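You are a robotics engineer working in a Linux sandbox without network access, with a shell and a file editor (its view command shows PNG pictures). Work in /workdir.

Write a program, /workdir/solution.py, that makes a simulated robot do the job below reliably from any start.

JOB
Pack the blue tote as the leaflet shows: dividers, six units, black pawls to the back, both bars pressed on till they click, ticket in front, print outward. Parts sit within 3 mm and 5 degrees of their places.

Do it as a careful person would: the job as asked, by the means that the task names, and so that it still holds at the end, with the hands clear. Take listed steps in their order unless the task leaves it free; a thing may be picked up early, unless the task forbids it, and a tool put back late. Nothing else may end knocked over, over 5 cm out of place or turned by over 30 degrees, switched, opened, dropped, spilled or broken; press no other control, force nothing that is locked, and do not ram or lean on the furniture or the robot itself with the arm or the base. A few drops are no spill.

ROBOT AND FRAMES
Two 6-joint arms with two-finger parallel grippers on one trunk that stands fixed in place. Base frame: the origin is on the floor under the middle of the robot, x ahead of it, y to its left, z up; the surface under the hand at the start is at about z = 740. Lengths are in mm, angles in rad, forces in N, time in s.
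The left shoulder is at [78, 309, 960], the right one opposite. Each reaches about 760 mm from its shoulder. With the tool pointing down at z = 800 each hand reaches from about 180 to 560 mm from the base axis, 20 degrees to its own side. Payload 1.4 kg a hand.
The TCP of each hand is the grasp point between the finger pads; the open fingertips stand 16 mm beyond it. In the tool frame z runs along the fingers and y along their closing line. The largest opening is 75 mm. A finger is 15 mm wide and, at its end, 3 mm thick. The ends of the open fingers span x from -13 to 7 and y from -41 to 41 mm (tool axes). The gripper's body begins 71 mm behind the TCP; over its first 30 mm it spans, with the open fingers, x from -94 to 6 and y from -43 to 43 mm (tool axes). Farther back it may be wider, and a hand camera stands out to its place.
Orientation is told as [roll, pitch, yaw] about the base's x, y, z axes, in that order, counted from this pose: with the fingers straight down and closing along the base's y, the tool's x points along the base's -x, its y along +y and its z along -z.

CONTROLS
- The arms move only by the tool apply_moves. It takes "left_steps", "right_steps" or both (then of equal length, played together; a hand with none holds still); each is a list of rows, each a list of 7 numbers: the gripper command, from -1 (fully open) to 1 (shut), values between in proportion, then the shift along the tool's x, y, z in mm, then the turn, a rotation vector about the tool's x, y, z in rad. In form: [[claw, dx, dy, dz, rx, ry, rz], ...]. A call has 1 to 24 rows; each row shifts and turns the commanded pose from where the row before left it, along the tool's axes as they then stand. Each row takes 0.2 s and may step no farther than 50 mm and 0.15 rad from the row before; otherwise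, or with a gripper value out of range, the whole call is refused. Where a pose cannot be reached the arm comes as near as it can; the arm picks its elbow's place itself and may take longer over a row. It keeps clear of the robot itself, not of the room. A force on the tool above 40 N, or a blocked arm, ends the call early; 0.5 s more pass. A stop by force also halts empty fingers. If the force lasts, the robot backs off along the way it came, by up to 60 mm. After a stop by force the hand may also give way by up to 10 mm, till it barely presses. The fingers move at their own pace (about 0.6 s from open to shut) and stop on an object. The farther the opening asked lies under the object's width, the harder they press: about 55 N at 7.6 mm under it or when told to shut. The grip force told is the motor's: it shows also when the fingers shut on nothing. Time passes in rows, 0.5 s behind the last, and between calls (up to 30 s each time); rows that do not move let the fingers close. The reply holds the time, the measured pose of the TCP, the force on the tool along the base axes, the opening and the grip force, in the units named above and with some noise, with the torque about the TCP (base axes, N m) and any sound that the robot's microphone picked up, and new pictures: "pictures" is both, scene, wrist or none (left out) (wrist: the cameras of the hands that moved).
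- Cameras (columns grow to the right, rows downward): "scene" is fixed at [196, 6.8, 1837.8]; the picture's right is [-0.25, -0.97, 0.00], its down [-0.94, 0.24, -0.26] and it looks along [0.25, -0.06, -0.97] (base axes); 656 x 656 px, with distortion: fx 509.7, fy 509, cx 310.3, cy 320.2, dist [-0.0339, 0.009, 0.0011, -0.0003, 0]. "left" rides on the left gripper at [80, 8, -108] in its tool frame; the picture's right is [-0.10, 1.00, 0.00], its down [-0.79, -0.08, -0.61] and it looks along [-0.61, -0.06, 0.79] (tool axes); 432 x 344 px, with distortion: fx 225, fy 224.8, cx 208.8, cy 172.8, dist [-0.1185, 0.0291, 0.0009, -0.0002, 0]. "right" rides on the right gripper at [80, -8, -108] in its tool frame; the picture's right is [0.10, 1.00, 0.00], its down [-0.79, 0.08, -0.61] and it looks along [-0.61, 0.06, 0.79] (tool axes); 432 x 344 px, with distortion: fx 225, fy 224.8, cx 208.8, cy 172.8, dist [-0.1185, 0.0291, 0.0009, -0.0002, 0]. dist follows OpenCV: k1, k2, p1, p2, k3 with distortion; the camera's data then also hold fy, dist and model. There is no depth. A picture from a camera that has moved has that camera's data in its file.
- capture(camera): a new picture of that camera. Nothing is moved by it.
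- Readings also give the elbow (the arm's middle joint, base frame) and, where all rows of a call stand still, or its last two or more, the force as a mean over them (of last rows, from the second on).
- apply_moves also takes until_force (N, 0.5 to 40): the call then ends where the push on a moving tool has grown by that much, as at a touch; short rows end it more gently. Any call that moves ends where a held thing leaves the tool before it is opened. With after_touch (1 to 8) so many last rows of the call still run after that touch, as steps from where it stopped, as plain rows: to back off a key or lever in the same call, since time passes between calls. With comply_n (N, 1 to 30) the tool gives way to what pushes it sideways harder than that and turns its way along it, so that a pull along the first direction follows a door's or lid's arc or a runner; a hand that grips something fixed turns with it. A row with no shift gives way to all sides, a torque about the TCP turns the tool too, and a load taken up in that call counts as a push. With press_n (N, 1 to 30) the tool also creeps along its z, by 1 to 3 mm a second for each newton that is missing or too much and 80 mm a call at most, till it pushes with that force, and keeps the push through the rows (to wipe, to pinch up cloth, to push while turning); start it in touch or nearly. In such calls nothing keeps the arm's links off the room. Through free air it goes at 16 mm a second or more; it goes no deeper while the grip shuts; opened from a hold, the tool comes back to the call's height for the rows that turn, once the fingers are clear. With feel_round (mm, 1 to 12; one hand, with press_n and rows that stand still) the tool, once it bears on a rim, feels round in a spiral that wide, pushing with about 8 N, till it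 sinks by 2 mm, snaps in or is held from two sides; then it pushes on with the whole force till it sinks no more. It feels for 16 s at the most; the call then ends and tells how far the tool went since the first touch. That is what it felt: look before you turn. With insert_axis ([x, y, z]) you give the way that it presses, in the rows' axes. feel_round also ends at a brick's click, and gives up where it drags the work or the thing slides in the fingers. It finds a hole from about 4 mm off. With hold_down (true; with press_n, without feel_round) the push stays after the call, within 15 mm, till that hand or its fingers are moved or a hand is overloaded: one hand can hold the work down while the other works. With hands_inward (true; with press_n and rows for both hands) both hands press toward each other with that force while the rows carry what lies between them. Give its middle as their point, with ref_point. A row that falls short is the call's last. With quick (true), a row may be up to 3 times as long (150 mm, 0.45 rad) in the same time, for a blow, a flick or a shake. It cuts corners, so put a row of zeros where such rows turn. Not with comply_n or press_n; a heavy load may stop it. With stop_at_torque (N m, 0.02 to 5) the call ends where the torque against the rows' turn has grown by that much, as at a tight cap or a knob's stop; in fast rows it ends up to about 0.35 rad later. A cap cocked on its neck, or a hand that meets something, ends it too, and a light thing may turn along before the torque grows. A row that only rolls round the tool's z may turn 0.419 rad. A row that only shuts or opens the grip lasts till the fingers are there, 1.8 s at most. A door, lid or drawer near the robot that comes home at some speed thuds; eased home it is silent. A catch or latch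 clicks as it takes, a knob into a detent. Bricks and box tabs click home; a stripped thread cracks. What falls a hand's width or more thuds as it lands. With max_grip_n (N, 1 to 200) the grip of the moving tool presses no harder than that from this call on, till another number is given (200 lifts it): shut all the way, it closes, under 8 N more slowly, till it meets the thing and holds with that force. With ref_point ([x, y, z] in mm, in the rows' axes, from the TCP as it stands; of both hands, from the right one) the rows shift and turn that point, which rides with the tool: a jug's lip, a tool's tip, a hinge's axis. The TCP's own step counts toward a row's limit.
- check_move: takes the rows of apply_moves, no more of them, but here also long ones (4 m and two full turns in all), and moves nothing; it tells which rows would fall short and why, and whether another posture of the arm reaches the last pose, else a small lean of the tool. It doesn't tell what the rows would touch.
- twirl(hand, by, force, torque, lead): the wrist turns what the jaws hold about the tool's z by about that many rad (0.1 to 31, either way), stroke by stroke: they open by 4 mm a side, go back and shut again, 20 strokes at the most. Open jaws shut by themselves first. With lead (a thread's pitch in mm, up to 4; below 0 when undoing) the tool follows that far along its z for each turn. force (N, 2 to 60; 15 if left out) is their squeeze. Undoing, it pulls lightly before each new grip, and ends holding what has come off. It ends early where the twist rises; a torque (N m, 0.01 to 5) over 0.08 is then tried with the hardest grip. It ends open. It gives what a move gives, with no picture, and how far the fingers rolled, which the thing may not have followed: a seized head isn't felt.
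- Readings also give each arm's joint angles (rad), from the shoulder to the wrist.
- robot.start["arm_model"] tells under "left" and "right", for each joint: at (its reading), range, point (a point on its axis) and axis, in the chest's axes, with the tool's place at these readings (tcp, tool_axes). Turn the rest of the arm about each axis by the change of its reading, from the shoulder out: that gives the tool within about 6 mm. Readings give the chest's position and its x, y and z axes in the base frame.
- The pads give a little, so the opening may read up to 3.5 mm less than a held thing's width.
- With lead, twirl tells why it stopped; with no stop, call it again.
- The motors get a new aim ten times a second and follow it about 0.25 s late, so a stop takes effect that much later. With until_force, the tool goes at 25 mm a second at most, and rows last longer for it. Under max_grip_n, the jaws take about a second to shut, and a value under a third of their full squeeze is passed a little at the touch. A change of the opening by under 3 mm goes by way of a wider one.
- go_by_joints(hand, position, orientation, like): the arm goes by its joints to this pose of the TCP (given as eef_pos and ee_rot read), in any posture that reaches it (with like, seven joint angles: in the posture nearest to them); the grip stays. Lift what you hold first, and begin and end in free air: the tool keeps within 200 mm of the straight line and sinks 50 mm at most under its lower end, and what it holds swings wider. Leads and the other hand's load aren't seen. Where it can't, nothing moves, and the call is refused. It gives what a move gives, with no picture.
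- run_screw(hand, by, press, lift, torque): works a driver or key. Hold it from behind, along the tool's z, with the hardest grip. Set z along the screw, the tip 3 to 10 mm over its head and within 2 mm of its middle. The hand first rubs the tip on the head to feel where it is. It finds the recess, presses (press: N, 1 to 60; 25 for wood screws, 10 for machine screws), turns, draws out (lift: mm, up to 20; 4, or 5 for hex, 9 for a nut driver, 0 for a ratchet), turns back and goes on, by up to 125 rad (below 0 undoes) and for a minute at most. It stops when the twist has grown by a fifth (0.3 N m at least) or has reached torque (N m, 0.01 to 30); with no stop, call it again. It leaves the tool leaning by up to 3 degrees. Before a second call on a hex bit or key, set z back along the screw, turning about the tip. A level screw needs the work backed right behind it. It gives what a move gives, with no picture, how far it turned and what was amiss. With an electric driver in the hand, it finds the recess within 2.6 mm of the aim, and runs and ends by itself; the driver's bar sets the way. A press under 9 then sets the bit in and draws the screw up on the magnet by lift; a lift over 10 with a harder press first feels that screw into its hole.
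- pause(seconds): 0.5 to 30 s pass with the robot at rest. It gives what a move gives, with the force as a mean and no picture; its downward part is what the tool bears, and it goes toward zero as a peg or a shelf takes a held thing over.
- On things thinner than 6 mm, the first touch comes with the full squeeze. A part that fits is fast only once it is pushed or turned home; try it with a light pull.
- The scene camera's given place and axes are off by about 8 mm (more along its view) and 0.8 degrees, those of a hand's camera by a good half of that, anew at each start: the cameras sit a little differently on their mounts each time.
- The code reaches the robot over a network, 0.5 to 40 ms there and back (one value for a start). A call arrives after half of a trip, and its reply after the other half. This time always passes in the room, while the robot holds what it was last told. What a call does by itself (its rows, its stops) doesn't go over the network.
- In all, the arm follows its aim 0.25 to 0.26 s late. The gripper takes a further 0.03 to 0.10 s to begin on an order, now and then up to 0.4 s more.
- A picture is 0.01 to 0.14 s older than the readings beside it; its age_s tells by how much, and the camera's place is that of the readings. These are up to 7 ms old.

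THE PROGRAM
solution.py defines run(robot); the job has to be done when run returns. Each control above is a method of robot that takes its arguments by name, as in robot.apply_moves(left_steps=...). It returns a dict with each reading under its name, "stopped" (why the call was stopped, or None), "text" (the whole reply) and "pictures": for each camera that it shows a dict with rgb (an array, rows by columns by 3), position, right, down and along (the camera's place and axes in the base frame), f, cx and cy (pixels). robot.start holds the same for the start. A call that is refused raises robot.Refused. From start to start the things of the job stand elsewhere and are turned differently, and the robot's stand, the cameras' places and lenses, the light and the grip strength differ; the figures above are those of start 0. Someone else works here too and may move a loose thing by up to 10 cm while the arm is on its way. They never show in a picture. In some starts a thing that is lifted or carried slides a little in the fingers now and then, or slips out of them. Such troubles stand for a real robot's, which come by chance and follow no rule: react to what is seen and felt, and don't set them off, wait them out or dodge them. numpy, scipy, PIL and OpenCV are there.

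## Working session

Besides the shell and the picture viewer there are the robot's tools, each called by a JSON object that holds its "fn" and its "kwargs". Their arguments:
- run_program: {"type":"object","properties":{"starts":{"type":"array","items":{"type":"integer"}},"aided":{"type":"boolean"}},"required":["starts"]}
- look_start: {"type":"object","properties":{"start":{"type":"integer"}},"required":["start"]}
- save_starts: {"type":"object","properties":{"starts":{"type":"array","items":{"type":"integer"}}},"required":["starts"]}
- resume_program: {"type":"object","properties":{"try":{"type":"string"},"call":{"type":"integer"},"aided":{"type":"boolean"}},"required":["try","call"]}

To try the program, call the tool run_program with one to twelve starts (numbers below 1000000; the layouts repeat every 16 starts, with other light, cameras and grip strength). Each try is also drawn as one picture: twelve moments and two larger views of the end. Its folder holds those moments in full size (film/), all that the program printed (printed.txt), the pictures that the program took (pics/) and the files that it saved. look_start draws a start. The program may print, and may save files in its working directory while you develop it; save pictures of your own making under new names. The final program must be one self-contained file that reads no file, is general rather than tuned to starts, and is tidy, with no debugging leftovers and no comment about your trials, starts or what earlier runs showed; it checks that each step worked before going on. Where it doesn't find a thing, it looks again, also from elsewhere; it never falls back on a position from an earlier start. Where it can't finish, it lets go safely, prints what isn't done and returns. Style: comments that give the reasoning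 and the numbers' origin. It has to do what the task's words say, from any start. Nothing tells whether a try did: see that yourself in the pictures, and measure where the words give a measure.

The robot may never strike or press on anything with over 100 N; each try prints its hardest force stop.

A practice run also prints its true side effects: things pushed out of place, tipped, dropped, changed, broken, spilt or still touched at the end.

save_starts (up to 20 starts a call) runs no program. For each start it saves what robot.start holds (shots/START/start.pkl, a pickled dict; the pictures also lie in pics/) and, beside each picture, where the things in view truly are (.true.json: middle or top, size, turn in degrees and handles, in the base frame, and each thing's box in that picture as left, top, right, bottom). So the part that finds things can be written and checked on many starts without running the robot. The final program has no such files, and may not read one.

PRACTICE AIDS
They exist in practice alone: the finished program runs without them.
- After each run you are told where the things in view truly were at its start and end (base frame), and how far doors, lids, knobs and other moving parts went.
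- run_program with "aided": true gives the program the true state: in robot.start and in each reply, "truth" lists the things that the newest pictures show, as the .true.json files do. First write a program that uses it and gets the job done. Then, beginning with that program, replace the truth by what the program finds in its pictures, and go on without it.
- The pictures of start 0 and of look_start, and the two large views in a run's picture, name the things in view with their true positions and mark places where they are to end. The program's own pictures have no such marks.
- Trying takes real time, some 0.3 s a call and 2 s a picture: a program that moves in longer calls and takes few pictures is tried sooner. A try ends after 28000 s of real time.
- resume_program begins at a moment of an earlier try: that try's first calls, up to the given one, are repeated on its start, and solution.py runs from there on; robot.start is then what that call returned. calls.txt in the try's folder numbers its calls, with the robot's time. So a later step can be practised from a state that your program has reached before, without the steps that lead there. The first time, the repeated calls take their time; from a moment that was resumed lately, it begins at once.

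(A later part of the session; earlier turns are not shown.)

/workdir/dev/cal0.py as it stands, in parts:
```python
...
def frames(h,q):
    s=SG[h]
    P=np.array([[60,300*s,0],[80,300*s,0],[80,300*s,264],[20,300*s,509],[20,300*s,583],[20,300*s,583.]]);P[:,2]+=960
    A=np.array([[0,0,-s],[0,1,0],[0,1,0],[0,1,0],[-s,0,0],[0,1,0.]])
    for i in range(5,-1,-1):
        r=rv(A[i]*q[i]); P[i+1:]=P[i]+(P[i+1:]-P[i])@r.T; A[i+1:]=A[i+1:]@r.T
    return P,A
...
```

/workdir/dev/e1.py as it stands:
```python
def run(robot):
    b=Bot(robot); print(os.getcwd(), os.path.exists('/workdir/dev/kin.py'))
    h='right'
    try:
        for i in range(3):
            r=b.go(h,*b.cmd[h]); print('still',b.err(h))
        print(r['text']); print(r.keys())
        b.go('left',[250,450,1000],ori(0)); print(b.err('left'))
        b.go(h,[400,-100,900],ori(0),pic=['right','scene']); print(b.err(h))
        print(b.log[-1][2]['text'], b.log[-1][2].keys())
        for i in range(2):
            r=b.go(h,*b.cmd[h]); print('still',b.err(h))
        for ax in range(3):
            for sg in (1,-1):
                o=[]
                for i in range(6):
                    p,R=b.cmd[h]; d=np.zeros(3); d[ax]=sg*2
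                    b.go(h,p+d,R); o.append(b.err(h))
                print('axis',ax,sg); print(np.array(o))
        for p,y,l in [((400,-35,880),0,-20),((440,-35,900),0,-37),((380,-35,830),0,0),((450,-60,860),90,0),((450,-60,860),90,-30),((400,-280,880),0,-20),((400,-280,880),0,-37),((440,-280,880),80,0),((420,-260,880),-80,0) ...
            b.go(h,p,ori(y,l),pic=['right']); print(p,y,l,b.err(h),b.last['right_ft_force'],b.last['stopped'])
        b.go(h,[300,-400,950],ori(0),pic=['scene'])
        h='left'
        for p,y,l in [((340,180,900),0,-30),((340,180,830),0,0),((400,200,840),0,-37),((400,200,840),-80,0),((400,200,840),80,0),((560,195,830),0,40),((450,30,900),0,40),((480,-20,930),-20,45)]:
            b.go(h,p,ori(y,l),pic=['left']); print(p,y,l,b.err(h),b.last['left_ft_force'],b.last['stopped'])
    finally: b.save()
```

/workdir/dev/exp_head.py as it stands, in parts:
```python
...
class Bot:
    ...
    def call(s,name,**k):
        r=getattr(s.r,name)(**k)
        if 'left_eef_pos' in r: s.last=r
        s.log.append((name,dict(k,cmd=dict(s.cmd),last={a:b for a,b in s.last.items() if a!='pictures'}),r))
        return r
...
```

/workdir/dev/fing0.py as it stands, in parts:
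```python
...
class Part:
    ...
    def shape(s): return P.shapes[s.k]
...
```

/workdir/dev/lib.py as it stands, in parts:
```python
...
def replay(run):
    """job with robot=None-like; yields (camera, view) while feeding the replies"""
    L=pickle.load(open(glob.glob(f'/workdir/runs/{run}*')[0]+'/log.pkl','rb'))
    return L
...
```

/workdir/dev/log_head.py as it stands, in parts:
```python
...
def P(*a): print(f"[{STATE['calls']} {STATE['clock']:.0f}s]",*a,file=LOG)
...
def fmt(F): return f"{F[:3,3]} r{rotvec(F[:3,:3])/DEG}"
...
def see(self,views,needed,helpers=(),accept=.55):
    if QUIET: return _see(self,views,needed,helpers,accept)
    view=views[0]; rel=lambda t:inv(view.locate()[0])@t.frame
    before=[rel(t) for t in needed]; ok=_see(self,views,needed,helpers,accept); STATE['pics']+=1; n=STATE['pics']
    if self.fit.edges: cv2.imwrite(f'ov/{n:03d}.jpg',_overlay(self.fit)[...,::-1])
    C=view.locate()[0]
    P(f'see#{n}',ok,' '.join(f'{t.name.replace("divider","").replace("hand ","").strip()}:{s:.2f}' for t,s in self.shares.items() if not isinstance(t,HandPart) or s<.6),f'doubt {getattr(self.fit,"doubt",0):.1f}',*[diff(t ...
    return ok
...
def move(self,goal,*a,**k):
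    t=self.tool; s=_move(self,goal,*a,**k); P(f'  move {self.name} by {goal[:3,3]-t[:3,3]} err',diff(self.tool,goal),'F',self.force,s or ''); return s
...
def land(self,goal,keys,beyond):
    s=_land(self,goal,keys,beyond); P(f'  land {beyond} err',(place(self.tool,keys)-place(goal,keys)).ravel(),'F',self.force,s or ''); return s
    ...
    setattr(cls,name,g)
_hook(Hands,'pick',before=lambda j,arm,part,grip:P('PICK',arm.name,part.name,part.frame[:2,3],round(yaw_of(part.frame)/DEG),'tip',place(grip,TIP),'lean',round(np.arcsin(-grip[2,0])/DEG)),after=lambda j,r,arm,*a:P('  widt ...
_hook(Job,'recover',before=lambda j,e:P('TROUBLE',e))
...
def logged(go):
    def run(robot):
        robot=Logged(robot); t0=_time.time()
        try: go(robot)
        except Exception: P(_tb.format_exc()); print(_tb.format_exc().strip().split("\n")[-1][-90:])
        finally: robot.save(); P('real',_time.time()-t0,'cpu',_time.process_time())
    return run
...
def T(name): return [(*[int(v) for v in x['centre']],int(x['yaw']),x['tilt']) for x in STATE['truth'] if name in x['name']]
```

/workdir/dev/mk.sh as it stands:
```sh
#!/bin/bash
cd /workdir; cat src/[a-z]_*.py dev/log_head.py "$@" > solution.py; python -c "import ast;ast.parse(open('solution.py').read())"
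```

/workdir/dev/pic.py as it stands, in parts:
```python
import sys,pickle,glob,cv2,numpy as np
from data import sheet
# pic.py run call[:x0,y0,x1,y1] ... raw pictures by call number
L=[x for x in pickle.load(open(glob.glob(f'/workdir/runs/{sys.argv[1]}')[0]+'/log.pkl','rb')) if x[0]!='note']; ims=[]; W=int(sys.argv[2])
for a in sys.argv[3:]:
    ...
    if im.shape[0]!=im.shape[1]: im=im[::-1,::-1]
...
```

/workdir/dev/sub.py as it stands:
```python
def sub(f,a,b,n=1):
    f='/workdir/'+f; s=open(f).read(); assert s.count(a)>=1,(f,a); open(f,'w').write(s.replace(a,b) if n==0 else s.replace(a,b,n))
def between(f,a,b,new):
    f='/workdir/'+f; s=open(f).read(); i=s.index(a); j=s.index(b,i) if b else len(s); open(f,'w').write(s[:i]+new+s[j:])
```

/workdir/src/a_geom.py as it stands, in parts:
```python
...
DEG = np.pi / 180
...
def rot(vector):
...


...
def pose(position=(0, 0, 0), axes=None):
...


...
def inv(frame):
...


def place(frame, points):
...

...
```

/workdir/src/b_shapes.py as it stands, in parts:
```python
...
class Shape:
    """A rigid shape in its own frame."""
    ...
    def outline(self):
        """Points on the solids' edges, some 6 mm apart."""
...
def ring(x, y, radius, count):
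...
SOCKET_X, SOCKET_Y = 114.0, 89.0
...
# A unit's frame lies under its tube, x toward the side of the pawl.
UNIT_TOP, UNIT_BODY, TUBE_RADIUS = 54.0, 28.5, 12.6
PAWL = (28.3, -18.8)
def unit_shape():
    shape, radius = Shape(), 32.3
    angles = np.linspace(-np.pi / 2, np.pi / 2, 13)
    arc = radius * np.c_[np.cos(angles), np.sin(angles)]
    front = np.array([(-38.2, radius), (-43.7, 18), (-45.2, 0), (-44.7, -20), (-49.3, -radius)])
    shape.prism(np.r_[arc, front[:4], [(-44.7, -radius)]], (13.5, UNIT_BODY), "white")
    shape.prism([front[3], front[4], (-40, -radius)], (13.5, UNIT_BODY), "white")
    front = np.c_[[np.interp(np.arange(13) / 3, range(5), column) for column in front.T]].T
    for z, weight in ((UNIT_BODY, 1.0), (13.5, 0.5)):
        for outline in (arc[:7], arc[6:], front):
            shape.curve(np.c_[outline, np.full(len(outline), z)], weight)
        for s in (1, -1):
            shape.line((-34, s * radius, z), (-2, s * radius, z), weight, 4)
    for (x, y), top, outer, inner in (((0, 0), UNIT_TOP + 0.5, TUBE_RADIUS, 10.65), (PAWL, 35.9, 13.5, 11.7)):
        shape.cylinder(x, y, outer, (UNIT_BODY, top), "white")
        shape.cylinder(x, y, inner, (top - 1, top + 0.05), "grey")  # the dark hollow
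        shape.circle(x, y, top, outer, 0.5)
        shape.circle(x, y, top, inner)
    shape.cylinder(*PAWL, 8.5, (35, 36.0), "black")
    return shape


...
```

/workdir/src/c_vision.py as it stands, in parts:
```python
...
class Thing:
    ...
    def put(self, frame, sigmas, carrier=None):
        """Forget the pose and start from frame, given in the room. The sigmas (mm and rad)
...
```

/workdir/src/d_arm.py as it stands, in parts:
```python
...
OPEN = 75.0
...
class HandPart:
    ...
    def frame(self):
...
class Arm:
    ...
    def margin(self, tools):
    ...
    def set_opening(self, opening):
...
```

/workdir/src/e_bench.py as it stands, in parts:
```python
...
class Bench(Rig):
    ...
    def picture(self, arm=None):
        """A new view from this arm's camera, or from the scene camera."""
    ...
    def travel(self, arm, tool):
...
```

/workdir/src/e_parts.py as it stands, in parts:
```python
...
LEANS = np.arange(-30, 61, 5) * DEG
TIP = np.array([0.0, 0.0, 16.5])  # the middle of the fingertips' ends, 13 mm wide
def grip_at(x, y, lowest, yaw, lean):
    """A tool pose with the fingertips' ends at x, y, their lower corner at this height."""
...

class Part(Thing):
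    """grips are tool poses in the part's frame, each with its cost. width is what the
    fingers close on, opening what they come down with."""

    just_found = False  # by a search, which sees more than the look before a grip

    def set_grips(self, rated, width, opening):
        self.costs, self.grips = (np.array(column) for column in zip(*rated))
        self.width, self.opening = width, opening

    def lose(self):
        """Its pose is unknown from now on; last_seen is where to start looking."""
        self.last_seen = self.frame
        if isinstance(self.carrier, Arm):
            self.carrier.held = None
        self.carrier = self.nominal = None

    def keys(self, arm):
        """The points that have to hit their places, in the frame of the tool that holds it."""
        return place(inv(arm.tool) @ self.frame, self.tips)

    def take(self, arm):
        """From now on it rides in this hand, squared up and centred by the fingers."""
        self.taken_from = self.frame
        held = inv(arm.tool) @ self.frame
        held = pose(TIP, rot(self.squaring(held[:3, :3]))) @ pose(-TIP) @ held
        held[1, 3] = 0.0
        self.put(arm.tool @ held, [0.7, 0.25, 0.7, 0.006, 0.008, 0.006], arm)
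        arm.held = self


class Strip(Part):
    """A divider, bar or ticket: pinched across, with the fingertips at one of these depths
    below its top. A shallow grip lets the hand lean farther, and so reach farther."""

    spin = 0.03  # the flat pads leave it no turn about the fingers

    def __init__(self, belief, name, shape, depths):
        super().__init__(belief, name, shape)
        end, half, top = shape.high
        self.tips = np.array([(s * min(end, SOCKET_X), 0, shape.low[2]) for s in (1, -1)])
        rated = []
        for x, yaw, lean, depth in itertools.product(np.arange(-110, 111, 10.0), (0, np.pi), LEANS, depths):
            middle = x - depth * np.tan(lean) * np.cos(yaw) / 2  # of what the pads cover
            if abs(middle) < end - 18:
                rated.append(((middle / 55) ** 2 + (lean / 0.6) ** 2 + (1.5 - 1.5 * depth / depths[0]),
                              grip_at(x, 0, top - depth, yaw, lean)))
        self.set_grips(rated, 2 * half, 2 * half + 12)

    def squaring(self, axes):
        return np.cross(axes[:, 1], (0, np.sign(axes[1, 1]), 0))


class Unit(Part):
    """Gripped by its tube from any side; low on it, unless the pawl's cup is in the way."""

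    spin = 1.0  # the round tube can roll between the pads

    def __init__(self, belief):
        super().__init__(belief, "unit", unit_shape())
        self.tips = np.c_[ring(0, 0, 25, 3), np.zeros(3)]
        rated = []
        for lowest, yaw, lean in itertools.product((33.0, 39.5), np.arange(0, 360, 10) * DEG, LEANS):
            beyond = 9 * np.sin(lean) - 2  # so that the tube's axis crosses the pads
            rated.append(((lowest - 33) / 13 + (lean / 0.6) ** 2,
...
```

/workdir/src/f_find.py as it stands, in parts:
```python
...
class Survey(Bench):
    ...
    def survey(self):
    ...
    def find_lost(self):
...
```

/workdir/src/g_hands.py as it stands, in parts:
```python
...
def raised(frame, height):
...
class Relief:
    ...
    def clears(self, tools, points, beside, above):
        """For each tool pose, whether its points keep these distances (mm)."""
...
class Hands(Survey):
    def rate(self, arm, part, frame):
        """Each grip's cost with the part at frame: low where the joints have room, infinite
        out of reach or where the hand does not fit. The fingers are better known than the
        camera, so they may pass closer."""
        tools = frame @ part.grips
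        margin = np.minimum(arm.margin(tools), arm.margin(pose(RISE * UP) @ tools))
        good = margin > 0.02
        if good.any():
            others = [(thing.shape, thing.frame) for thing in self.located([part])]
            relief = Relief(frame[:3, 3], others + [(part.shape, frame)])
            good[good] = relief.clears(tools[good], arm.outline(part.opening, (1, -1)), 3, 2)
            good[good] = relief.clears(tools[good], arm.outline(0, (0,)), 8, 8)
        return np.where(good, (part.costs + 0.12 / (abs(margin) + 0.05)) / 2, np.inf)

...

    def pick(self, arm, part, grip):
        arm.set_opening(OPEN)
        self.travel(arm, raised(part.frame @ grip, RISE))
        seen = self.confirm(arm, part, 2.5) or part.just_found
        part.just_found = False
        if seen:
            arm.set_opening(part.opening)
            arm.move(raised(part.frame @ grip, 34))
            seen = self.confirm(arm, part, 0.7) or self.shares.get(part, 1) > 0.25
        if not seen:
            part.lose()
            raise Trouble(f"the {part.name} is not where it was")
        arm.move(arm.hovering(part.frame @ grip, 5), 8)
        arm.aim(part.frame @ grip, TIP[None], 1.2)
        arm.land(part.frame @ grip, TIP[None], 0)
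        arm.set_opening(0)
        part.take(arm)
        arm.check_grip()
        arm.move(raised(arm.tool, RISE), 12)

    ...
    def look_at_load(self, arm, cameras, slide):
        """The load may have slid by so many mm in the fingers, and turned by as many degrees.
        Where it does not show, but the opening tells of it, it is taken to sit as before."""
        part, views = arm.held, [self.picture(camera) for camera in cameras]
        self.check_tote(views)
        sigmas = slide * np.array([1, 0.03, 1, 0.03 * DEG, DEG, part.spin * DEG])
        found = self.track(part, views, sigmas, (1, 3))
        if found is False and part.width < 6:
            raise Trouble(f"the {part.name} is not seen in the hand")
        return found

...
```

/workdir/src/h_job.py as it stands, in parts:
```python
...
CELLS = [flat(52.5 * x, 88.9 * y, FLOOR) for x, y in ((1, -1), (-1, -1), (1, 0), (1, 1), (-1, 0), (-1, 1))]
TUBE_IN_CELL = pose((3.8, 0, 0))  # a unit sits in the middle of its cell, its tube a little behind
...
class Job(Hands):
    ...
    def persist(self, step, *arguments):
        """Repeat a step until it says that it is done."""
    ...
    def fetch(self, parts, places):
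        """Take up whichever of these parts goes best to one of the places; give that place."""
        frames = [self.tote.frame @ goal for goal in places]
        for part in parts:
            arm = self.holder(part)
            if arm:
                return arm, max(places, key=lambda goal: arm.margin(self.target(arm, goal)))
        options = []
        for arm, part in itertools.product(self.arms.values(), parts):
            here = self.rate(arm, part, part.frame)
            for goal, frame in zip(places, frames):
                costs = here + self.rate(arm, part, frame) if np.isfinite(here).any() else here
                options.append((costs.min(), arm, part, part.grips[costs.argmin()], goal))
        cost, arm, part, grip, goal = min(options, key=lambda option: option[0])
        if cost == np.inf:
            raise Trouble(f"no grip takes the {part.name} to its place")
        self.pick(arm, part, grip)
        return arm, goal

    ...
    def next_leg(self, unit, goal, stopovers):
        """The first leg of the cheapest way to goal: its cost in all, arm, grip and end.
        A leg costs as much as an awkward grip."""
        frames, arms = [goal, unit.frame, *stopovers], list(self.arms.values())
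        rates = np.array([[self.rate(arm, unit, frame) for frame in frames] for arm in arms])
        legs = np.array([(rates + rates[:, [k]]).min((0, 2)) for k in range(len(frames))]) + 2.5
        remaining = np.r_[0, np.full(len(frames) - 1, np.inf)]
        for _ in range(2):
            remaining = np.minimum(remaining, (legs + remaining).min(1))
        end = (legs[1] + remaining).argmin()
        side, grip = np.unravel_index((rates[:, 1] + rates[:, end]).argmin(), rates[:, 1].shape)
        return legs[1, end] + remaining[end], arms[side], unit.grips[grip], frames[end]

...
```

View /workdir/v/a.png

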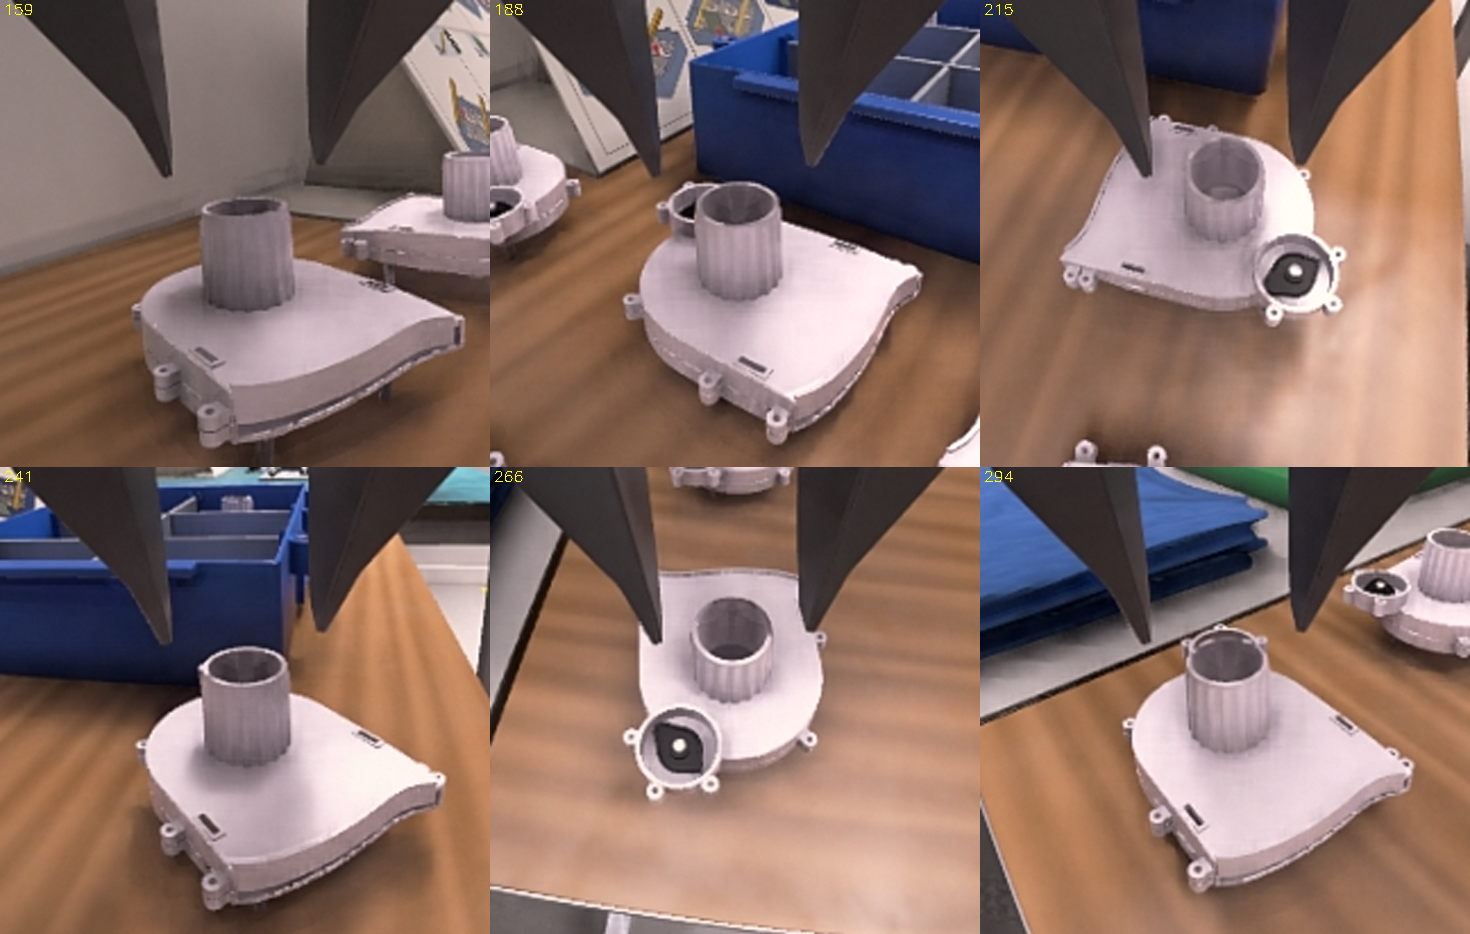

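```bash
cd /workdir/dev; cat > ed.py <<'E'
from sub import *
f='src/e_parts.py'
between(f,'class Part(Thing):','    def lose(','''class Part(Thing):
    """grips are tool poses in the part's frame. Each has its cost, the width that the fingers
    close on, and the opening that they come down with."""

    just_found = False  # by a search, which sees more than the look before a grip

    def set_grips(self, rows):
        self.grips, self.costs, self.widths, self.openings = (np.array(column) for column in zip(*rows))
        self.use_grip(0)

    def use_grip(self, index):
        self.width, self.opening = self.widths[index], self.openings[index]
        return self.grips[index]

''')
between(f,'    def take(','class Strip','''    def take(self, arm):
        """From now on it rides in this hand, squared up and centred by the fingers."""
        self.taken_from = self.frame
        held = inv(arm.tool) @ self.frame
        if self.round:
            turn = np.cross(held[:3, 2], held[:3, 2] * (1, 0, 1))
        else:
            turn = np.cross(held[:3, 1], (0, np.sign(held[1, 1]), 0))
        held = pose(TIP, rot(turn)) @ pose(-TIP) @ held
        held[1, 3] = 0.0
        self.put(arm.tool @ held, [0.7, 0.25, 0.7, 0.006, 0.008, 0.006], arm)
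        arm.held = self

    @property
    def round(self):
        """Gripped on a tube, which can roll between the pads; flat sides cannot."""
        return self.width == 2 * TUBE_RADIUS


''')
between(f,'class Strip',None,'''class Strip(Part):
    """A divider, bar or ticket: pinched across, with the fingertips at one of these depths
    below its top. A shallow grip lets the hand lean farther, and so reach farther."""

    def __init__(self, belief, name, shape, depths):
        super().__init__(belief, name, shape)
        end, half, top = shape.high
        self.tips = np.array([(s * min(end, SOCKET_X), 0, shape.low[2]) for s in (1, -1)])
        rows = []
        for x, yaw, lean, depth in itertools.product(np.arange(-110, 111, 10.0), (0, np.pi), LEANS, depths):
            middle = x - depth * np.tan(lean) * np.cos(yaw) / 2  # of what the pads cover
            if abs(middle) < end - 18:
                cost = (middle / 55) ** 2 + (lean / 0.6) ** 2 + 1.5 * (1 - depth / depths[0])
                rows.append((grip_at(x, 0, top - depth, yaw, lean), cost, 2 * half, 2 * half + 12))
        self.set_grips(rows)


class Unit(Part):
    """Gripped by its tube from any side; low on it, unless the pawl's cup is in the way. Where
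    the tube is out of reach, the square end is gripped across, just over the screws' ears."""

    def __init__(self, belief):
        super().__init__(belief, "unit", unit_shape())
        self.tips = np.c_[ring(0, 0, 25, 3), np.zeros(3)]
        rows = []
        for lowest, yaw, lean in itertools.product((33.0, 39.5), np.arange(0, 360, 10) * DEG, LEANS):
            beyond = 9 * np.sin(lean) - 2  # so that the tube's axis crosses the pads
            rows.append((grip_at(beyond * np.cos(yaw), beyond * np.sin(yaw), lowest, yaw, lean),
                         (lowest - 33) / 13 + (lean / 0.6) ** 2, 2 * TUBE_RADIUS, 2 * TUBE_RADIUS + 16))
        for x, lean in itertools.product(np.arange(-34, -21, 2.0), np.arange(45, 63, 1.25) * DEG):
            rows.append((grip_at(x, 0, 22.0, 0, lean), 12 - (x + 22) / 4 + (lean / 0.6) ** 2, 2 * UNIT_RADIUS, OPEN))
        self.set_grips(rows)
''')
f='src/b_shapes.py'
sub(f,'UNIT_TOP, UNIT_BODY, TUBE_RADIUS = 54.0, 28.5, 12.6','UNIT_TOP, UNIT_BODY, UNIT_RADIUS, TUBE_RADIUS = 54.0, 28.5, 32.3, 12.6')
sub(f,'shape, radius = Shape(), 32.3','shape, radius = Shape(), UNIT_RADIUS')
f='src/g_hands.py'
sub(f,'''            good[good] = relief.clears(tools[good], arm.outline(part.opening, (1, -1)), 3, 2)
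''','''            for opening in set(part.openings):
                some = good & (part.openings == opening)
                good[some] = relief.clears(tools[some], arm.outline(opening, (1, -1)), 3, 2)
''')
sub(f,'''    def pick(self, arm, part, grip):
        arm.set_opening(OPEN)''','''    def pick(self, arm, part, index):
        grip = part.use_grip(index)
        arm.set_opening(OPEN)''')
sub(f,'part.spin * DEG','DEG if part.round else 0.03 * DEG')
f='src/h_job.py'
sub(f,'part.grips[costs.argmin()]','costs.argmin()')
sub(f,'arms[side], unit.grips[grip], frames[end]','arms[side], grip, frames[end]')
sub('dev/log_head.py',"'tip',place(grip,TIP),'lean',round(np.arcsin(-grip[2,0])/DEG))","'tip',place(part.grips[grip],TIP),'lean',round(np.arcsin(-part.grips[grip][2,0])/DEG))")
E
python ed.py; cat > x3.py <<'E'
def go(robot):
    j=Job(robot); j.survey(); j.find_lost(); j.spots=[u.frame[:2,3] for u in j.units]; arm=j.left
    P('X',[u.frame[:2,3] for u in j.units])
    far=max(j.units,key=lambda u:u.frame[0,3]); j.packed[far]=np.eye(4)
    for cell in CELLS[1:]: j.persist(j.put_unit,cell@TUBE_IN_CELL)
    for lean,y in ((70,250),(62,250),(70,280)):
        goal=grip_at(745,y,740+60,-5*DEG,lean*DEG); j.travel(arm,raised(goal,30)); j.see([j.picture(arm)],[],[far,j.tote]); arm.move(goal)
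        cam=lambda:place(arm.tool,np.concatenate(arm.parts[2].shape.corners))[:,2].min()-740
        for k in range(22):
            z=cam(); arm.land(raised(arm.tool,-3),TIP[None],0)
            if z<8: P('X',lean,'cam',round(cam(),1),'tip',place(arm.tool,TIP),arm.force)
            if cam()>z-0.6 and z<8 or place(arm.tool,TIP)[2]<755: break
        arm.move(raised(arm.tool,70),trust=0)
    P('X far',fmt(far.frame),T('unit'))
    tools=far.frame@far.grips; m=arm.margin(tools)
    for k in np.nonzero((far.widths>30)&(m>-.1))[0][:12]: P('X',place(far.grips[k],TIP),round(np.arcsin(-far.grips[k][2,0])/DEG,1),round(m[k],2))
run=logged(go)
E
./mk.sh dev/x3.py
```

```text
(no output)
```

{"fn": "run_program", "kwargs": {"starts": [9,25], "aided": true}}

```text
start 9: the program ran to its end; ended at 546 s after 231 calls; force stops 0; side effects: none; picture: runs/020_start9/film.png
truly, at the start (base frame, mm): long divider middle [540.0, -303.0, 777.0], turned 0.0 degrees; short divider middle [575.0, -227.0, 777.0], turned 0.0 degrees; short divider middle [570.0, -281.0, 777.0], turned 0.0 degrees; finished ratchet unit middle [446.0, 178.0, 767.0], turned -5.0 degrees; finished ratchet unit middle [434.0, 288.0, 767.0], turned -5.0 degrees; finished ratchet unit middle [559.0, 181.0, 767.0], turned 178.0 degrees; finished ratchet unit middle [562.0, 306.0, 767.0], turned 11.0 degrees; finished ratchet unit middle [704.0, 196.0, 767.0], turned 4.0 degrees; finished ratchet unit middle [814.0, 222.0, 767.0], turned 178.0 degrees; lot ticket middle [428.0, -248.0, 789.0], turned -90.0 degrees; yellow stacking bar middle [540.0, -341.0, 753.0], turned -90.0 degrees; yellow stacking bar middle [540.0, -381.0, 753.0], turned -90.0 degrees; folded blue t-shirt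 middle [419.0, 553.0, 769.0], turned -89.0 degrees; folded blue t-shirt middle [426.0, 556.0, 749.0], turned -91.0 degrees; jack board middle [404.0, -767.0, 755.0], turned -90.0 degrees; jack board middle [470.0, -767.0, 755.0], turned -90.0 degrees
truly, at the end (base frame, mm): long divider middle [540.0, -303.0, 777.0], turned 0.0 degrees; short divider middle [575.0, -227.0, 777.0], turned 0.0 degrees; short divider middle [570.0, -281.0, 777.0], turned 0.0 degrees; finished ratchet unit middle [609.0, -35.0, 771.0], turned 179.0 degrees; finished ratchet unit middle [605.0, 38.0, 771.0], turned 167.0 degrees; finished ratchet unit middle [503.0, -123.0, 771.0], turned 179.0 degrees; finished ratchet unit middle [562.0, 306.0, 767.0], turned 11.0 degrees; finished ratchet unit middle [704.0, 196.0, 767.0], turned 4.0 degrees; finished ratchet unit middle [814.0, 222.0, 767.0], turned 178.0 degrees; lot ticket middle [428.0, -248.0, 789.0], turned -90.0 degrees; yellow stacking bar middle [540.0, -341.0, 753.0], turned -90.0 degrees; yellow stacking bar middle [540.0, -381.0, 753.0], turned -90.0 degrees; blue tote middle [557.0, -35.0, 772.0], turned -91.0 degrees; leaflet middle [792.0, -75.0, 873.0], turned -90.0 degrees; jack board middle [404.0, -767.0, 755.0], turned -90.0 degrees; jack board middle [470.0, -767.0, 755.0], turned -90.0 degrees
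RuntimeError: lost unit

start 25: the program ran to its end; ended at 605 s after 288 calls; force stops 0; side effects: none; picture: runs/020_start25/film.png
truly, at the start (base frame, mm): long divider middle [540.0, -303.0, 777.0], turned 0.0 degrees; short divider middle [575.0, -227.0, 777.0], turned 0.0 degrees; short divider middle [570.0, -281.0, 777.0], turned 0.0 degrees; finished ratchet unit middle [446.0, 178.0, 767.0], turned -5.0 degrees; finished ratchet unit middle [434.0, 288.0, 767.0], turned -5.0 degrees; finished ratchet unit middle [559.0, 181.0, 767.0], turned 178.0 degrees; finished ratchet unit middle [562.0, 306.0, 767.0], turned 11.0 degrees; finished ratchet unit middle [704.0, 196.0, 767.0], turned 4.0 degrees; finished ratchet unit middle [814.0, 222.0, 767.0], turned 178.0 degrees; lot ticket middle [428.0, -248.0, 789.0], turned -90.0 degrees; yellow stacking bar middle [540.0, -341.0, 753.0], turned -90.0 degrees; yellow stacking bar middle [540.0, -381.0, 753.0], turned -90.0 degrees; folded blue t-shirt middle [419.0, 553.0, 769.0], turned -89.0 degrees; jack board middle [404.0, -767.0, 755.0], turned -90.0 degrees; jack board middle [470.0, -767.0, 755.0], turned -90.0 degrees
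truly, at the end (base frame, mm): long divider middle [540.0, -303.0, 777.0], turned 0.0 degrees; short divider middle [575.0, -227.0, 777.0], turned 0.0 degrees; short divider middle [570.0, -281.0, 777.0], turned 0.0 degrees; finished ratchet unit middle [605.0, -33.0, 771.0], turned -180.0 degrees; finished ratchet unit middle [606.0, 54.0, 771.0], turned -180.0 degrees; finished ratchet unit middle [500.0, -124.0, 771.0], turned -179.0 degrees; finished ratchet unit middle [499.0, -35.0, 771.0], turned -180.0 degrees; finished ratchet unit middle [814.0, 222.0, 767.0], turned 178.0 degrees; lot ticket middle [428.0, -248.0, 789.0], turned -90.0 degrees; yellow stacking bar middle [540.0, -341.0, 753.0], turned -90.0 degrees; yellow stacking bar middle [540.0, -381.0, 753.0], turned -90.0 degrees; green cloth tray middle [745.0, 555.0, 755.0], turned -90.0 degrees; leaflet middle [792.0, -75.0, 873.0], turned -90.0 degrees; blue tote middle [552.0, -35.0, 772.0], turned -90.0 degrees; jack board middle [404.0, -767.0, 755.0], turned -90.0 degrees; folded blue t-shirt middle [419.0, 553.0, 769.0], turned -89.0 degrees
```

```bash
cd /workdir; grep " X " runs/020_start25/log.txt | cut -c1-220; echo; grep -n "PICK\|TROUBLE\|SEARCH\|SITS\|TRUTH" runs/020_start9/log.txt | cut -c1-170 | tail -12; tail -42 runs/020_start9/log.txt | cut -c1-170 | head -28
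```

```text
[31 98s] X [array([559.5, 182. ]), array([426.5, 288.7]), array([439.3, 178.9]), array([696.2, 197.1]), array([813.6, 224.5]), array([553.9, 306.3])]
[258 559s] X 70 cam 7.3 tip [741.9 248.8 799.6] [0.  0.3 0.8]
[276 586s] X 62 cam 6.7 tip [738.2 251.9 769.3] [-0.9  0.3 -0.3]
[287 603s] X 70 cam 6.8 tip [742.1 280.8 796.5] [-1.4  0.4  0.6]
[288 605s] X far [813.6 225.8 740. ] r[ 0.   0.  -2.7] [(605, -33, 771, -180, 0), (606, 54, 771, -180, 0), (500, -124, 771, -179, 0), (499, -35, 771, -180, 0), (497, 55, 771, -180, 0), (814, 222, 767, 178, 0)]
[288 605s] X [-34.    0.   27.2] 53.8 -0.02
[288 605s] X [-34.    0.   27.3] 55.0 0.08
[288 605s] X [-34.    0.   27.4] 56.2 0.16
[288 605s] X [-34.    0.   27.5] 57.5 0.22
[288 605s] X [-34.    0.   27.6] 58.7 0.28
[288 605s] X [-34.    0.   27.6] 60.0 0.32
[288 605s] X [-34.    0.   27.7] 61.3 0.37
[288 605s] X [-34.    0.   27.8] 62.5 0.4
[288 605s] X [-32.    0.   27.2] 53.8 -0.08
[288 605s] X [-32.    0.   27.3] 55.0 0.04
[288 605s] X [-32.    0.   27.4] 56.2 0.12
[288 605s] X [-32.    0.   27.5] 57.5 0.19

64:[69 199s] PICK left unit [441.2 175.6] 174 tip [-0.3  2.  33. ] lean 0
89:[97 254s] SITS False [-167.1  213.7   -4.3] r[-0.2  0.1 44.6]
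90:[97 254s] TRUTH unit [439.0, 177.0, 767.0] -136.0 0 [740.0, 794.0] tote ([552.0, -35.0], -90.0) | est [-110.8  213.7   -0.3] r[-0.2  0.1 44.6]
91:[97 254s] PICK right unit [440.4 175.8] 45 tip [ 3.1  0.5 36.7] lean 35
116:[124 303s] SITS False [0.6 2.2 0.1] r[-0.  -0.  -0.1]
117:[124 303s] TRUTH unit [605.0, -33.0, 771.0] 180.0 0 [744.0, 798.0] tote ([552.0, -35.0], -90.0) | est [56.9  2.2  4.1] r[-0.  -0.  -0.1]
118:[124 303s] PICK right unit [608.7 -35.3] 0 tip [ 3.   1.1 36.7] lean 35
143:[154 345s] SITS True [0.5 0.7 0.1] r[-0.  -0.  -0.2]
144:[154 345s] TRUTH unit [605.0, -34.0, 771.0] 180.0 0 [744.0, 798.0] tote ([552.0, -35.0], -90.0) | est [56.8  0.7  4.1] r[-0.  -0.  -0.2]
145:[154 345s] PICK left unit [429.4 285.6] 174 tip [ 0.8 -4.3 37.6] lean 45
170:[191 421s] SEARCH unit [610.8  50.5 745.3] r[ 0.2 -0.2 -0.1]
187:[231 546s] TRUTHS [([609.0, -35.0, 771.0], 179.0, 0), ([605.0, 38.0, 771.0], 167.0, 0), ([503.0, -123.0, 771.0], 179.0, 0), ([562.0, 306.0, 767.0], 11.0, 0), ([704.0,
[215 504s] see#74 True tote:0.63 doubt 1.2
[220 520s] see#75 True tote:0.75 doubt 0.8
[222 524s] see#76 True tote:0.80 doubt 1.0
[224 527s] see#77 True tote:0.74 doubt 0.7
[226 530s] see#78 True tote:0.75 doubt 1.0
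[228 536s] see#79 True tote:0.80 doubt 1.1
[231 546s] see#80 True tote:0.57 doubt 1.1
[231 546s] TRUTHS [([609.0, -35.0, 771.0], 179.0, 0), ([605.0, 38.0, 771.0], 167.0, 0), ([503.0, -123.0, 771.0], 179.0, 0), ([562.0, 306.0, 767.0], 11.0, 0), ([704.0, 196
[231 546s] Traceback (most recent call last):
  File "solution.py", line 2088, in search
    try: _search(j,part); P('FOUND',fmt(part.frame)); truth(j,part)
         ~~~~~~~^^^^^^^^
  File "solution.py", line 1561, in search
    return self.find_units(part.last_seen[:3, 3])
           ~~~~~~~~~~~~~~~^^^^^^^^^^^^^^^^^^^^^^^
  File "solution.py", line 1536, in find_units
    raise Trouble("a unit was not found")
<run_path>.Trouble: a unit was not found

During handling of the above exception, another exception occurred:

Traceback (most recent call last):
  File "solution.py", line 2106, in run
    try: go(robot)
         ~~^^^^^^^
  File "solution.py", line 2126, in go
    for cell in CELLS[1:]: j.persist(j.put_unit,cell@TUBE_IN_CELL)
                           ~~~~~~~~~^^^^^^^^^^^^^^^^^^^^^^^^^^^^^^
```

```bash
cd /workdir; grep -B9 " X [67]" runs/020_start25/log.txt | cut -c1-150; sed -n 145,172p runs/020_start9/log.txt | cut -c1-190
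```

```text
[249 541s] SITS True [-1.7 -0.1  0. ] r[-0. -0. -0.]
[249 541s] TRUTH unit [497.0, 55.0, 771.0] -180.0 0 [744.0, 798.0] tote ([552.0, -35.0], -90.0) | est [-50.4  88.8   4. ] r[-0. -0. -0.]
[252 550s] see#81 False unit:0.20 doubt 0.0
[253 552s]   move left by [  2.8  -4.  -26.8] err [-2.  -1.2 -3.2] r[-0.   0.4 -0.1] F [ 0.1  0.  -0.1] 
[254 554s]   land 0 err [-0.4  0.   1.9] F [-1.   0.3 -0.2] 
[255 555s]   land 0 err [ 0.2 -0.4  2.9] F [ 2.7  0.1 -0.8] 
[256 556s]   land 0 err [-0.1 -0.4  2.8] F [1.9 0.  0.2] 
[257 558s]   land 0 err [-1.   0.   1.6] F [ 1.6  0.6 -0.5] 
[258 559s]   land 0 err [0.2 0.7 2.7] F [0.  0.3 0.8] 
[258 559s] X 70 cam 7.3 tip [741.9 248.8 799.6] [0.  0.3 0.8]
--
[268 574s]   land 0 err [-0.9  0.2 -1.6] F [ 0.   0.  -0.5] 
[269 576s]   land 0 err [-1.4  0.  -1.9] F [-4.3  0.2  0.1] 
[270 577s]   land 0 err [ 1.  -0.  -2.2] F [-4.5 -0.1  1. ] 
[271 578s]   land 0 err [-1.7 -0.3 -4.9] F [-1.8  0.5  0.5] 
[272 580s]   land 0 err [0.2 0.5 2.2] F [ 2.1 -0.3  0.2] 
[273 581s]   land 0 err [-0.4  0.   2. ] F [ 2.8 -1.1 -0.8] 
[274 583s]   land 0 err [-0.1 -0.1  2.1] F [ 4.5  0.1 -0.9] 
[275 584s]   land 0 err [-4.8  0.6 -3.2] F [-1.5  0.1  0.3] 
[276 586s]   land 0 err [0.1 0.3 2.8] F [-0.9  0.3 -0.3] 
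[276 586s] X 62 cam 6.7 tip [738.2 251.9 769.3] [-0.9  0.3 -0.3]
--
[279 590s] see#83 False unit:0.19 doubt 0.0
[280 593s]   move left by [  1.4  -0.4 -24.6] err [-1.6  0.1 -4.6] r[-0.  1. -0.] F [-1.4 -0.1  0.3] 
[281 594s]   land 0 err [-0.3  1.5  2.1] F [ 2.2 -1.1 -0.8] 
[282 596s]   land 0 err [-0.2  0.2  2.7] F [ 1.3 -0.2 -0.2] 
[283 597s]   land 0 err [ 0.1 -0.7  2.6] F [-0.3 -0.1 -0.3] 
[284 599s]   land 0 err [-0.2 -0.5  2.2] F [ 0.8  0.6 -0.5] 
[285 600s]   land 0 err [-0.2  0.2  2.5] F [-0.3 -0.4  0.7] 
[286 601s]   land 0 err [-0.5 -0.1  1.6] F [-0.9  0.6 -0.5] 
[287 603s]   land 0 err [-0.1  0.1  2.4] F [-1.4  0.4  0.6] 
[287 603s] X 70 cam 6.8 tip [742.1 280.8 796.5] [-1.4  0.4  0.6]
[154 345s] PICK left unit [429.4 285.6] 174 tip [ 0.8 -4.3 37.6] lean 45
[158 355s] see#59 True unit:0.93 doubt 5.1 [-0.9  0.6  0.4] r[-0.  -0.   0.9]
[160 358s]   move left by [ -4.    1.8 -43. ] err [-0.6  0.4 -0.4] r[0.  0.2 0.2] F [0.2 0.5 0. ] 
[161 358s] see#60 True unit:0.79 doubt 1.4 [0.5 0.4 0.5] r[-0.1 -0.1 -0.2]
[162 361s]   move left by [  3.   -0.6 -28.8] err [0.6 0.2 0.4] r[ 0.1  0.2 -0. ] F [-0.6  0.2 -0.8] 
[162 361s]   aim True in 0: 0.3 -> [-0.3 -0.3 -0.  -0.1 -0.2  0. ]
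[163 362s]   land 0 err [ 0.3  0.3 -0.3] F [-1.8  1.  -0.7] 
[165 366s]   move left by [ 0.  0. 78.] err [-0.8 -0.1 -1.4] r[0.1 0.4 0.1] F [-0.2  0.3 -0.9] 
[165 366s]   width 24.2
[171 389s] see#61 True tote:0.85 doubt 3.3 [ 3.8 -0.4  1.4] r[ 0.4 -0.5 -0.2]
[171 389s] see#62 True unit:0.80 doubt 6.7 [-0.3 -0.5 -0.2] r[-0.7  0.3  0.5]
[171 389s]   load True [53.8 91.  72.2] r[-0.7  1.   0.7] inhand [-0.1 -0.4  0.4  0.  -0.7 -0.6]
[172 391s]   move left by [ 2.  -2.3  0.1] err [-1.1 -0.4 -3.2] r[0.4 0.8 0.1] F [ 0.9 -0.1 -1.1] 
[173 393s]   move left by [  1.1   0.4 -20.1] err [-1.8  0.2 -6.3] r[0.4 0.9 0. ] F [ 7.5 -1.5  0.5] 
[174 395s]   move left by [ 1.8 -0.2 -0.1] err [-1.   0.3 -2.1] r[ 0.2  0.3 -0. ] F [-3.5  1.1 -1.7] 
[175 397s]   move left by [  1.   -0.3 -16.5] err [-1.   0.5 -2.4] r[ 0.3  0.7 -0.1] F [ 5.6 -1.6 -0.5] 
[175 397s]   lowered True 20 [-1.5  0.8 17.3 -1.5  0.9 17.9 -1.5  0.9 17.6] F [ 5.6 -1.6 -0.5]
[176 399s]   move left by [  2.2  -0.9 -13. ] err [-0.4  0.2 -0.2] r[ 0.2  0.3 -0. ] F [ 2.3 -0.8 -0.7] 
[177 399s] see#63 True tote:0.78 doubt 2.0 [-0.5 -0.2 -0.2] r[-0.1  0.2  0. ]
[177 399s] see#64 True unit:0.74 doubt 1.8 [0.  0.3 0.4] r[ 0.4 -0.  -0.1]
[177 399s]   load True [55.9 90.2  8.6] r[ 0.6 -0.2 -0.1] inhand [-0.2 -0.3  0.   0.  -0.3 -0.5]
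[184 409s]   aim False in 7: 2.1 -> [-1.5  1.3  0.2 -1.7  1.1 -0.2 -1.4  1.1 -0.  -0.5 -1.3  0.2]
[186 416s]   land 3.5 err [ 4.4 -4.7  1.8  4.6 -4.3  2.8  4.2 -4.3  2.7] F [0.5 0.  0.2] 
[189 420s]   move left by [ 0.  0. 55.] err [-8.7  2.8  4.4] r[ 0.1  0.1 -0.1] F [-8.6  2.4 -0.9] 
[191 421s] see#65 False unit:0.12 tote:0.14 doubt 2.5 [ 0. -0.  0.] r[-0. -0.  0.]
[191 421s] SEARCH unit [610.8  50.5 745.3] r[ 0.2 -0.2 -0.1]
[194 430s] see#66 True tote:0.62 doubt 2.0
[197 438s] see#67 True tote:0.64 rack:0.98 doubt 0.9
```

```bash
cd /workdir/dev; python - <<'E'
from lib import *
L=[x for x in replay('020_start9') if x[0]!='note']
np.set_printoptions(precision=3,suppress=True,linewidth=170)
for c in range(172,191):
    n,k,r=L[c]
    if n=='capture': continue
    rows=np.array(k['left_steps']); print(c,len(rows),r['left_eef_pos'],np.array(r['left_joint angles']),r['left_ft_force'],r['left_gripper_width'],abs(rows[:,1:4]).sum(0).round(0))
E
python pic.py 020_start9 740 177 191
```

```text
172 5 [609.8, 51.8, 866.8] [ 0.3    1.206  0.     0.499  0.977  0.894 -1.047] [0.9, -0.1, -1.1] 24.2 [29. 13. 33.]
173 8 [609.5, 52.8, 840.4] [ 0.298  1.192  0.     0.634  0.86   0.888 -1.052] [7.5, -1.5, 0.5] 24.2 [28. 16. 28.]
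174 5 [610.6, 53.5, 838.4] [ 0.297  1.178  0.     0.672  0.827  0.888 -1.052] [-3.5, 1.1, -1.7] 24.2 [20. 15. 21.]
175 7 [610.7, 53.8, 819.4] [ 0.295  1.201  0.     0.7    0.78   0.888 -1.052] [5.6, -1.6, -0.5] 24.2 [45. 19. 46.]
176 6 [612.4, 52.8, 806.3] [ 0.297  1.206  0.     0.747  0.716  0.888 -1.052] [2.3, -0.8, -0.7] 24.2 [26. 13. 19.]
178 4 [616.1, 52.0, 812.0] [ 0.295  1.203  0.     0.737  0.712  0.888 -1.051] [-1.9, -0.4, -0.5] 24.2 [11.  5.  2.]
179 4 [616.2, 51.3, 824.6] [ 0.297  1.194  0.     0.705  0.75   0.885 -1.051] [-5.9, 1.0, -0.1] 24.2 [3. 6. 9.]
180 4 [622.1, 48.6, 839.3] [ 0.295  1.189  0.     0.67   0.759  0.878 -1.051] [-5.2, 1.2, -0.2] 24.2 [13. 17. 13.]
181 4 [626.5, 48.4, 858.7] [ 0.293  1.178  0.     0.621  0.794  0.878 -1.051] [-9.0, 2.5, -0.5] 24.2 [10.  5. 16.]
182 4 [627.4, 47.6, 871.7] [ 0.295  1.169  0.     0.592  0.822  0.88  -1.052] [-5.2, 1.1, -0.1] 24.2 [15.  7. 12.]
183 4 [627.6, 46.6, 876.9] [ 0.297  1.164  0.     0.585  0.827  0.88  -1.052] [-6.6, 0.6, -1.2] 24.2 [11.  5.  8.]
184 4 [630.4, 46.1, 886.6] [ 0.295  1.159  0.     0.562  0.836  0.88  -1.052] [-4.1, 1.1, -0.7] 24.2 [ 9.  2. 11.]
185 24 [617.0, 49.4, 802.4] [ 0.297  1.309  0.     0.553  0.827  0.878 -1.051] [-8.6, 0.7, 0.4] 24.2 [72. 31. 57.]
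186 5 [616.3, 47.6, 803.2] [ 0.298  1.325  0.     0.518  0.852  0.869 -1.051] [0.5, 0.0, 0.2] 24.2 [22.  9. 17.]
187 1 [624.8, 44.5, 823.0] [ 0.298  1.304  0.     0.497  0.845  0.869 -1.051] [-5.1, 0.9, -0.7] 24.2 [7. 3. 1.]
188 1 [624.7, 44.3, 823.0] [ 0.298  1.304  0.     0.499  0.845  0.869 -1.051] [-3.7, 0.7, -0.1] 41.6 [0. 0. 0.]
189 10 [615.8, 47.8, 882.2] [ 0.297  1.25   0.     0.37   1.031  0.869 -1.054] [-8.6, 2.4, -0.9] 41.6 [103.  26.  89.]
190 1 [611.3, 49.1, 866.0] [ 0.298  1.23   0.     0.461  0.986  0.869 -1.054] [-26.7, 7.0, -5.5] 74.8 [0. 0. 0.]
```

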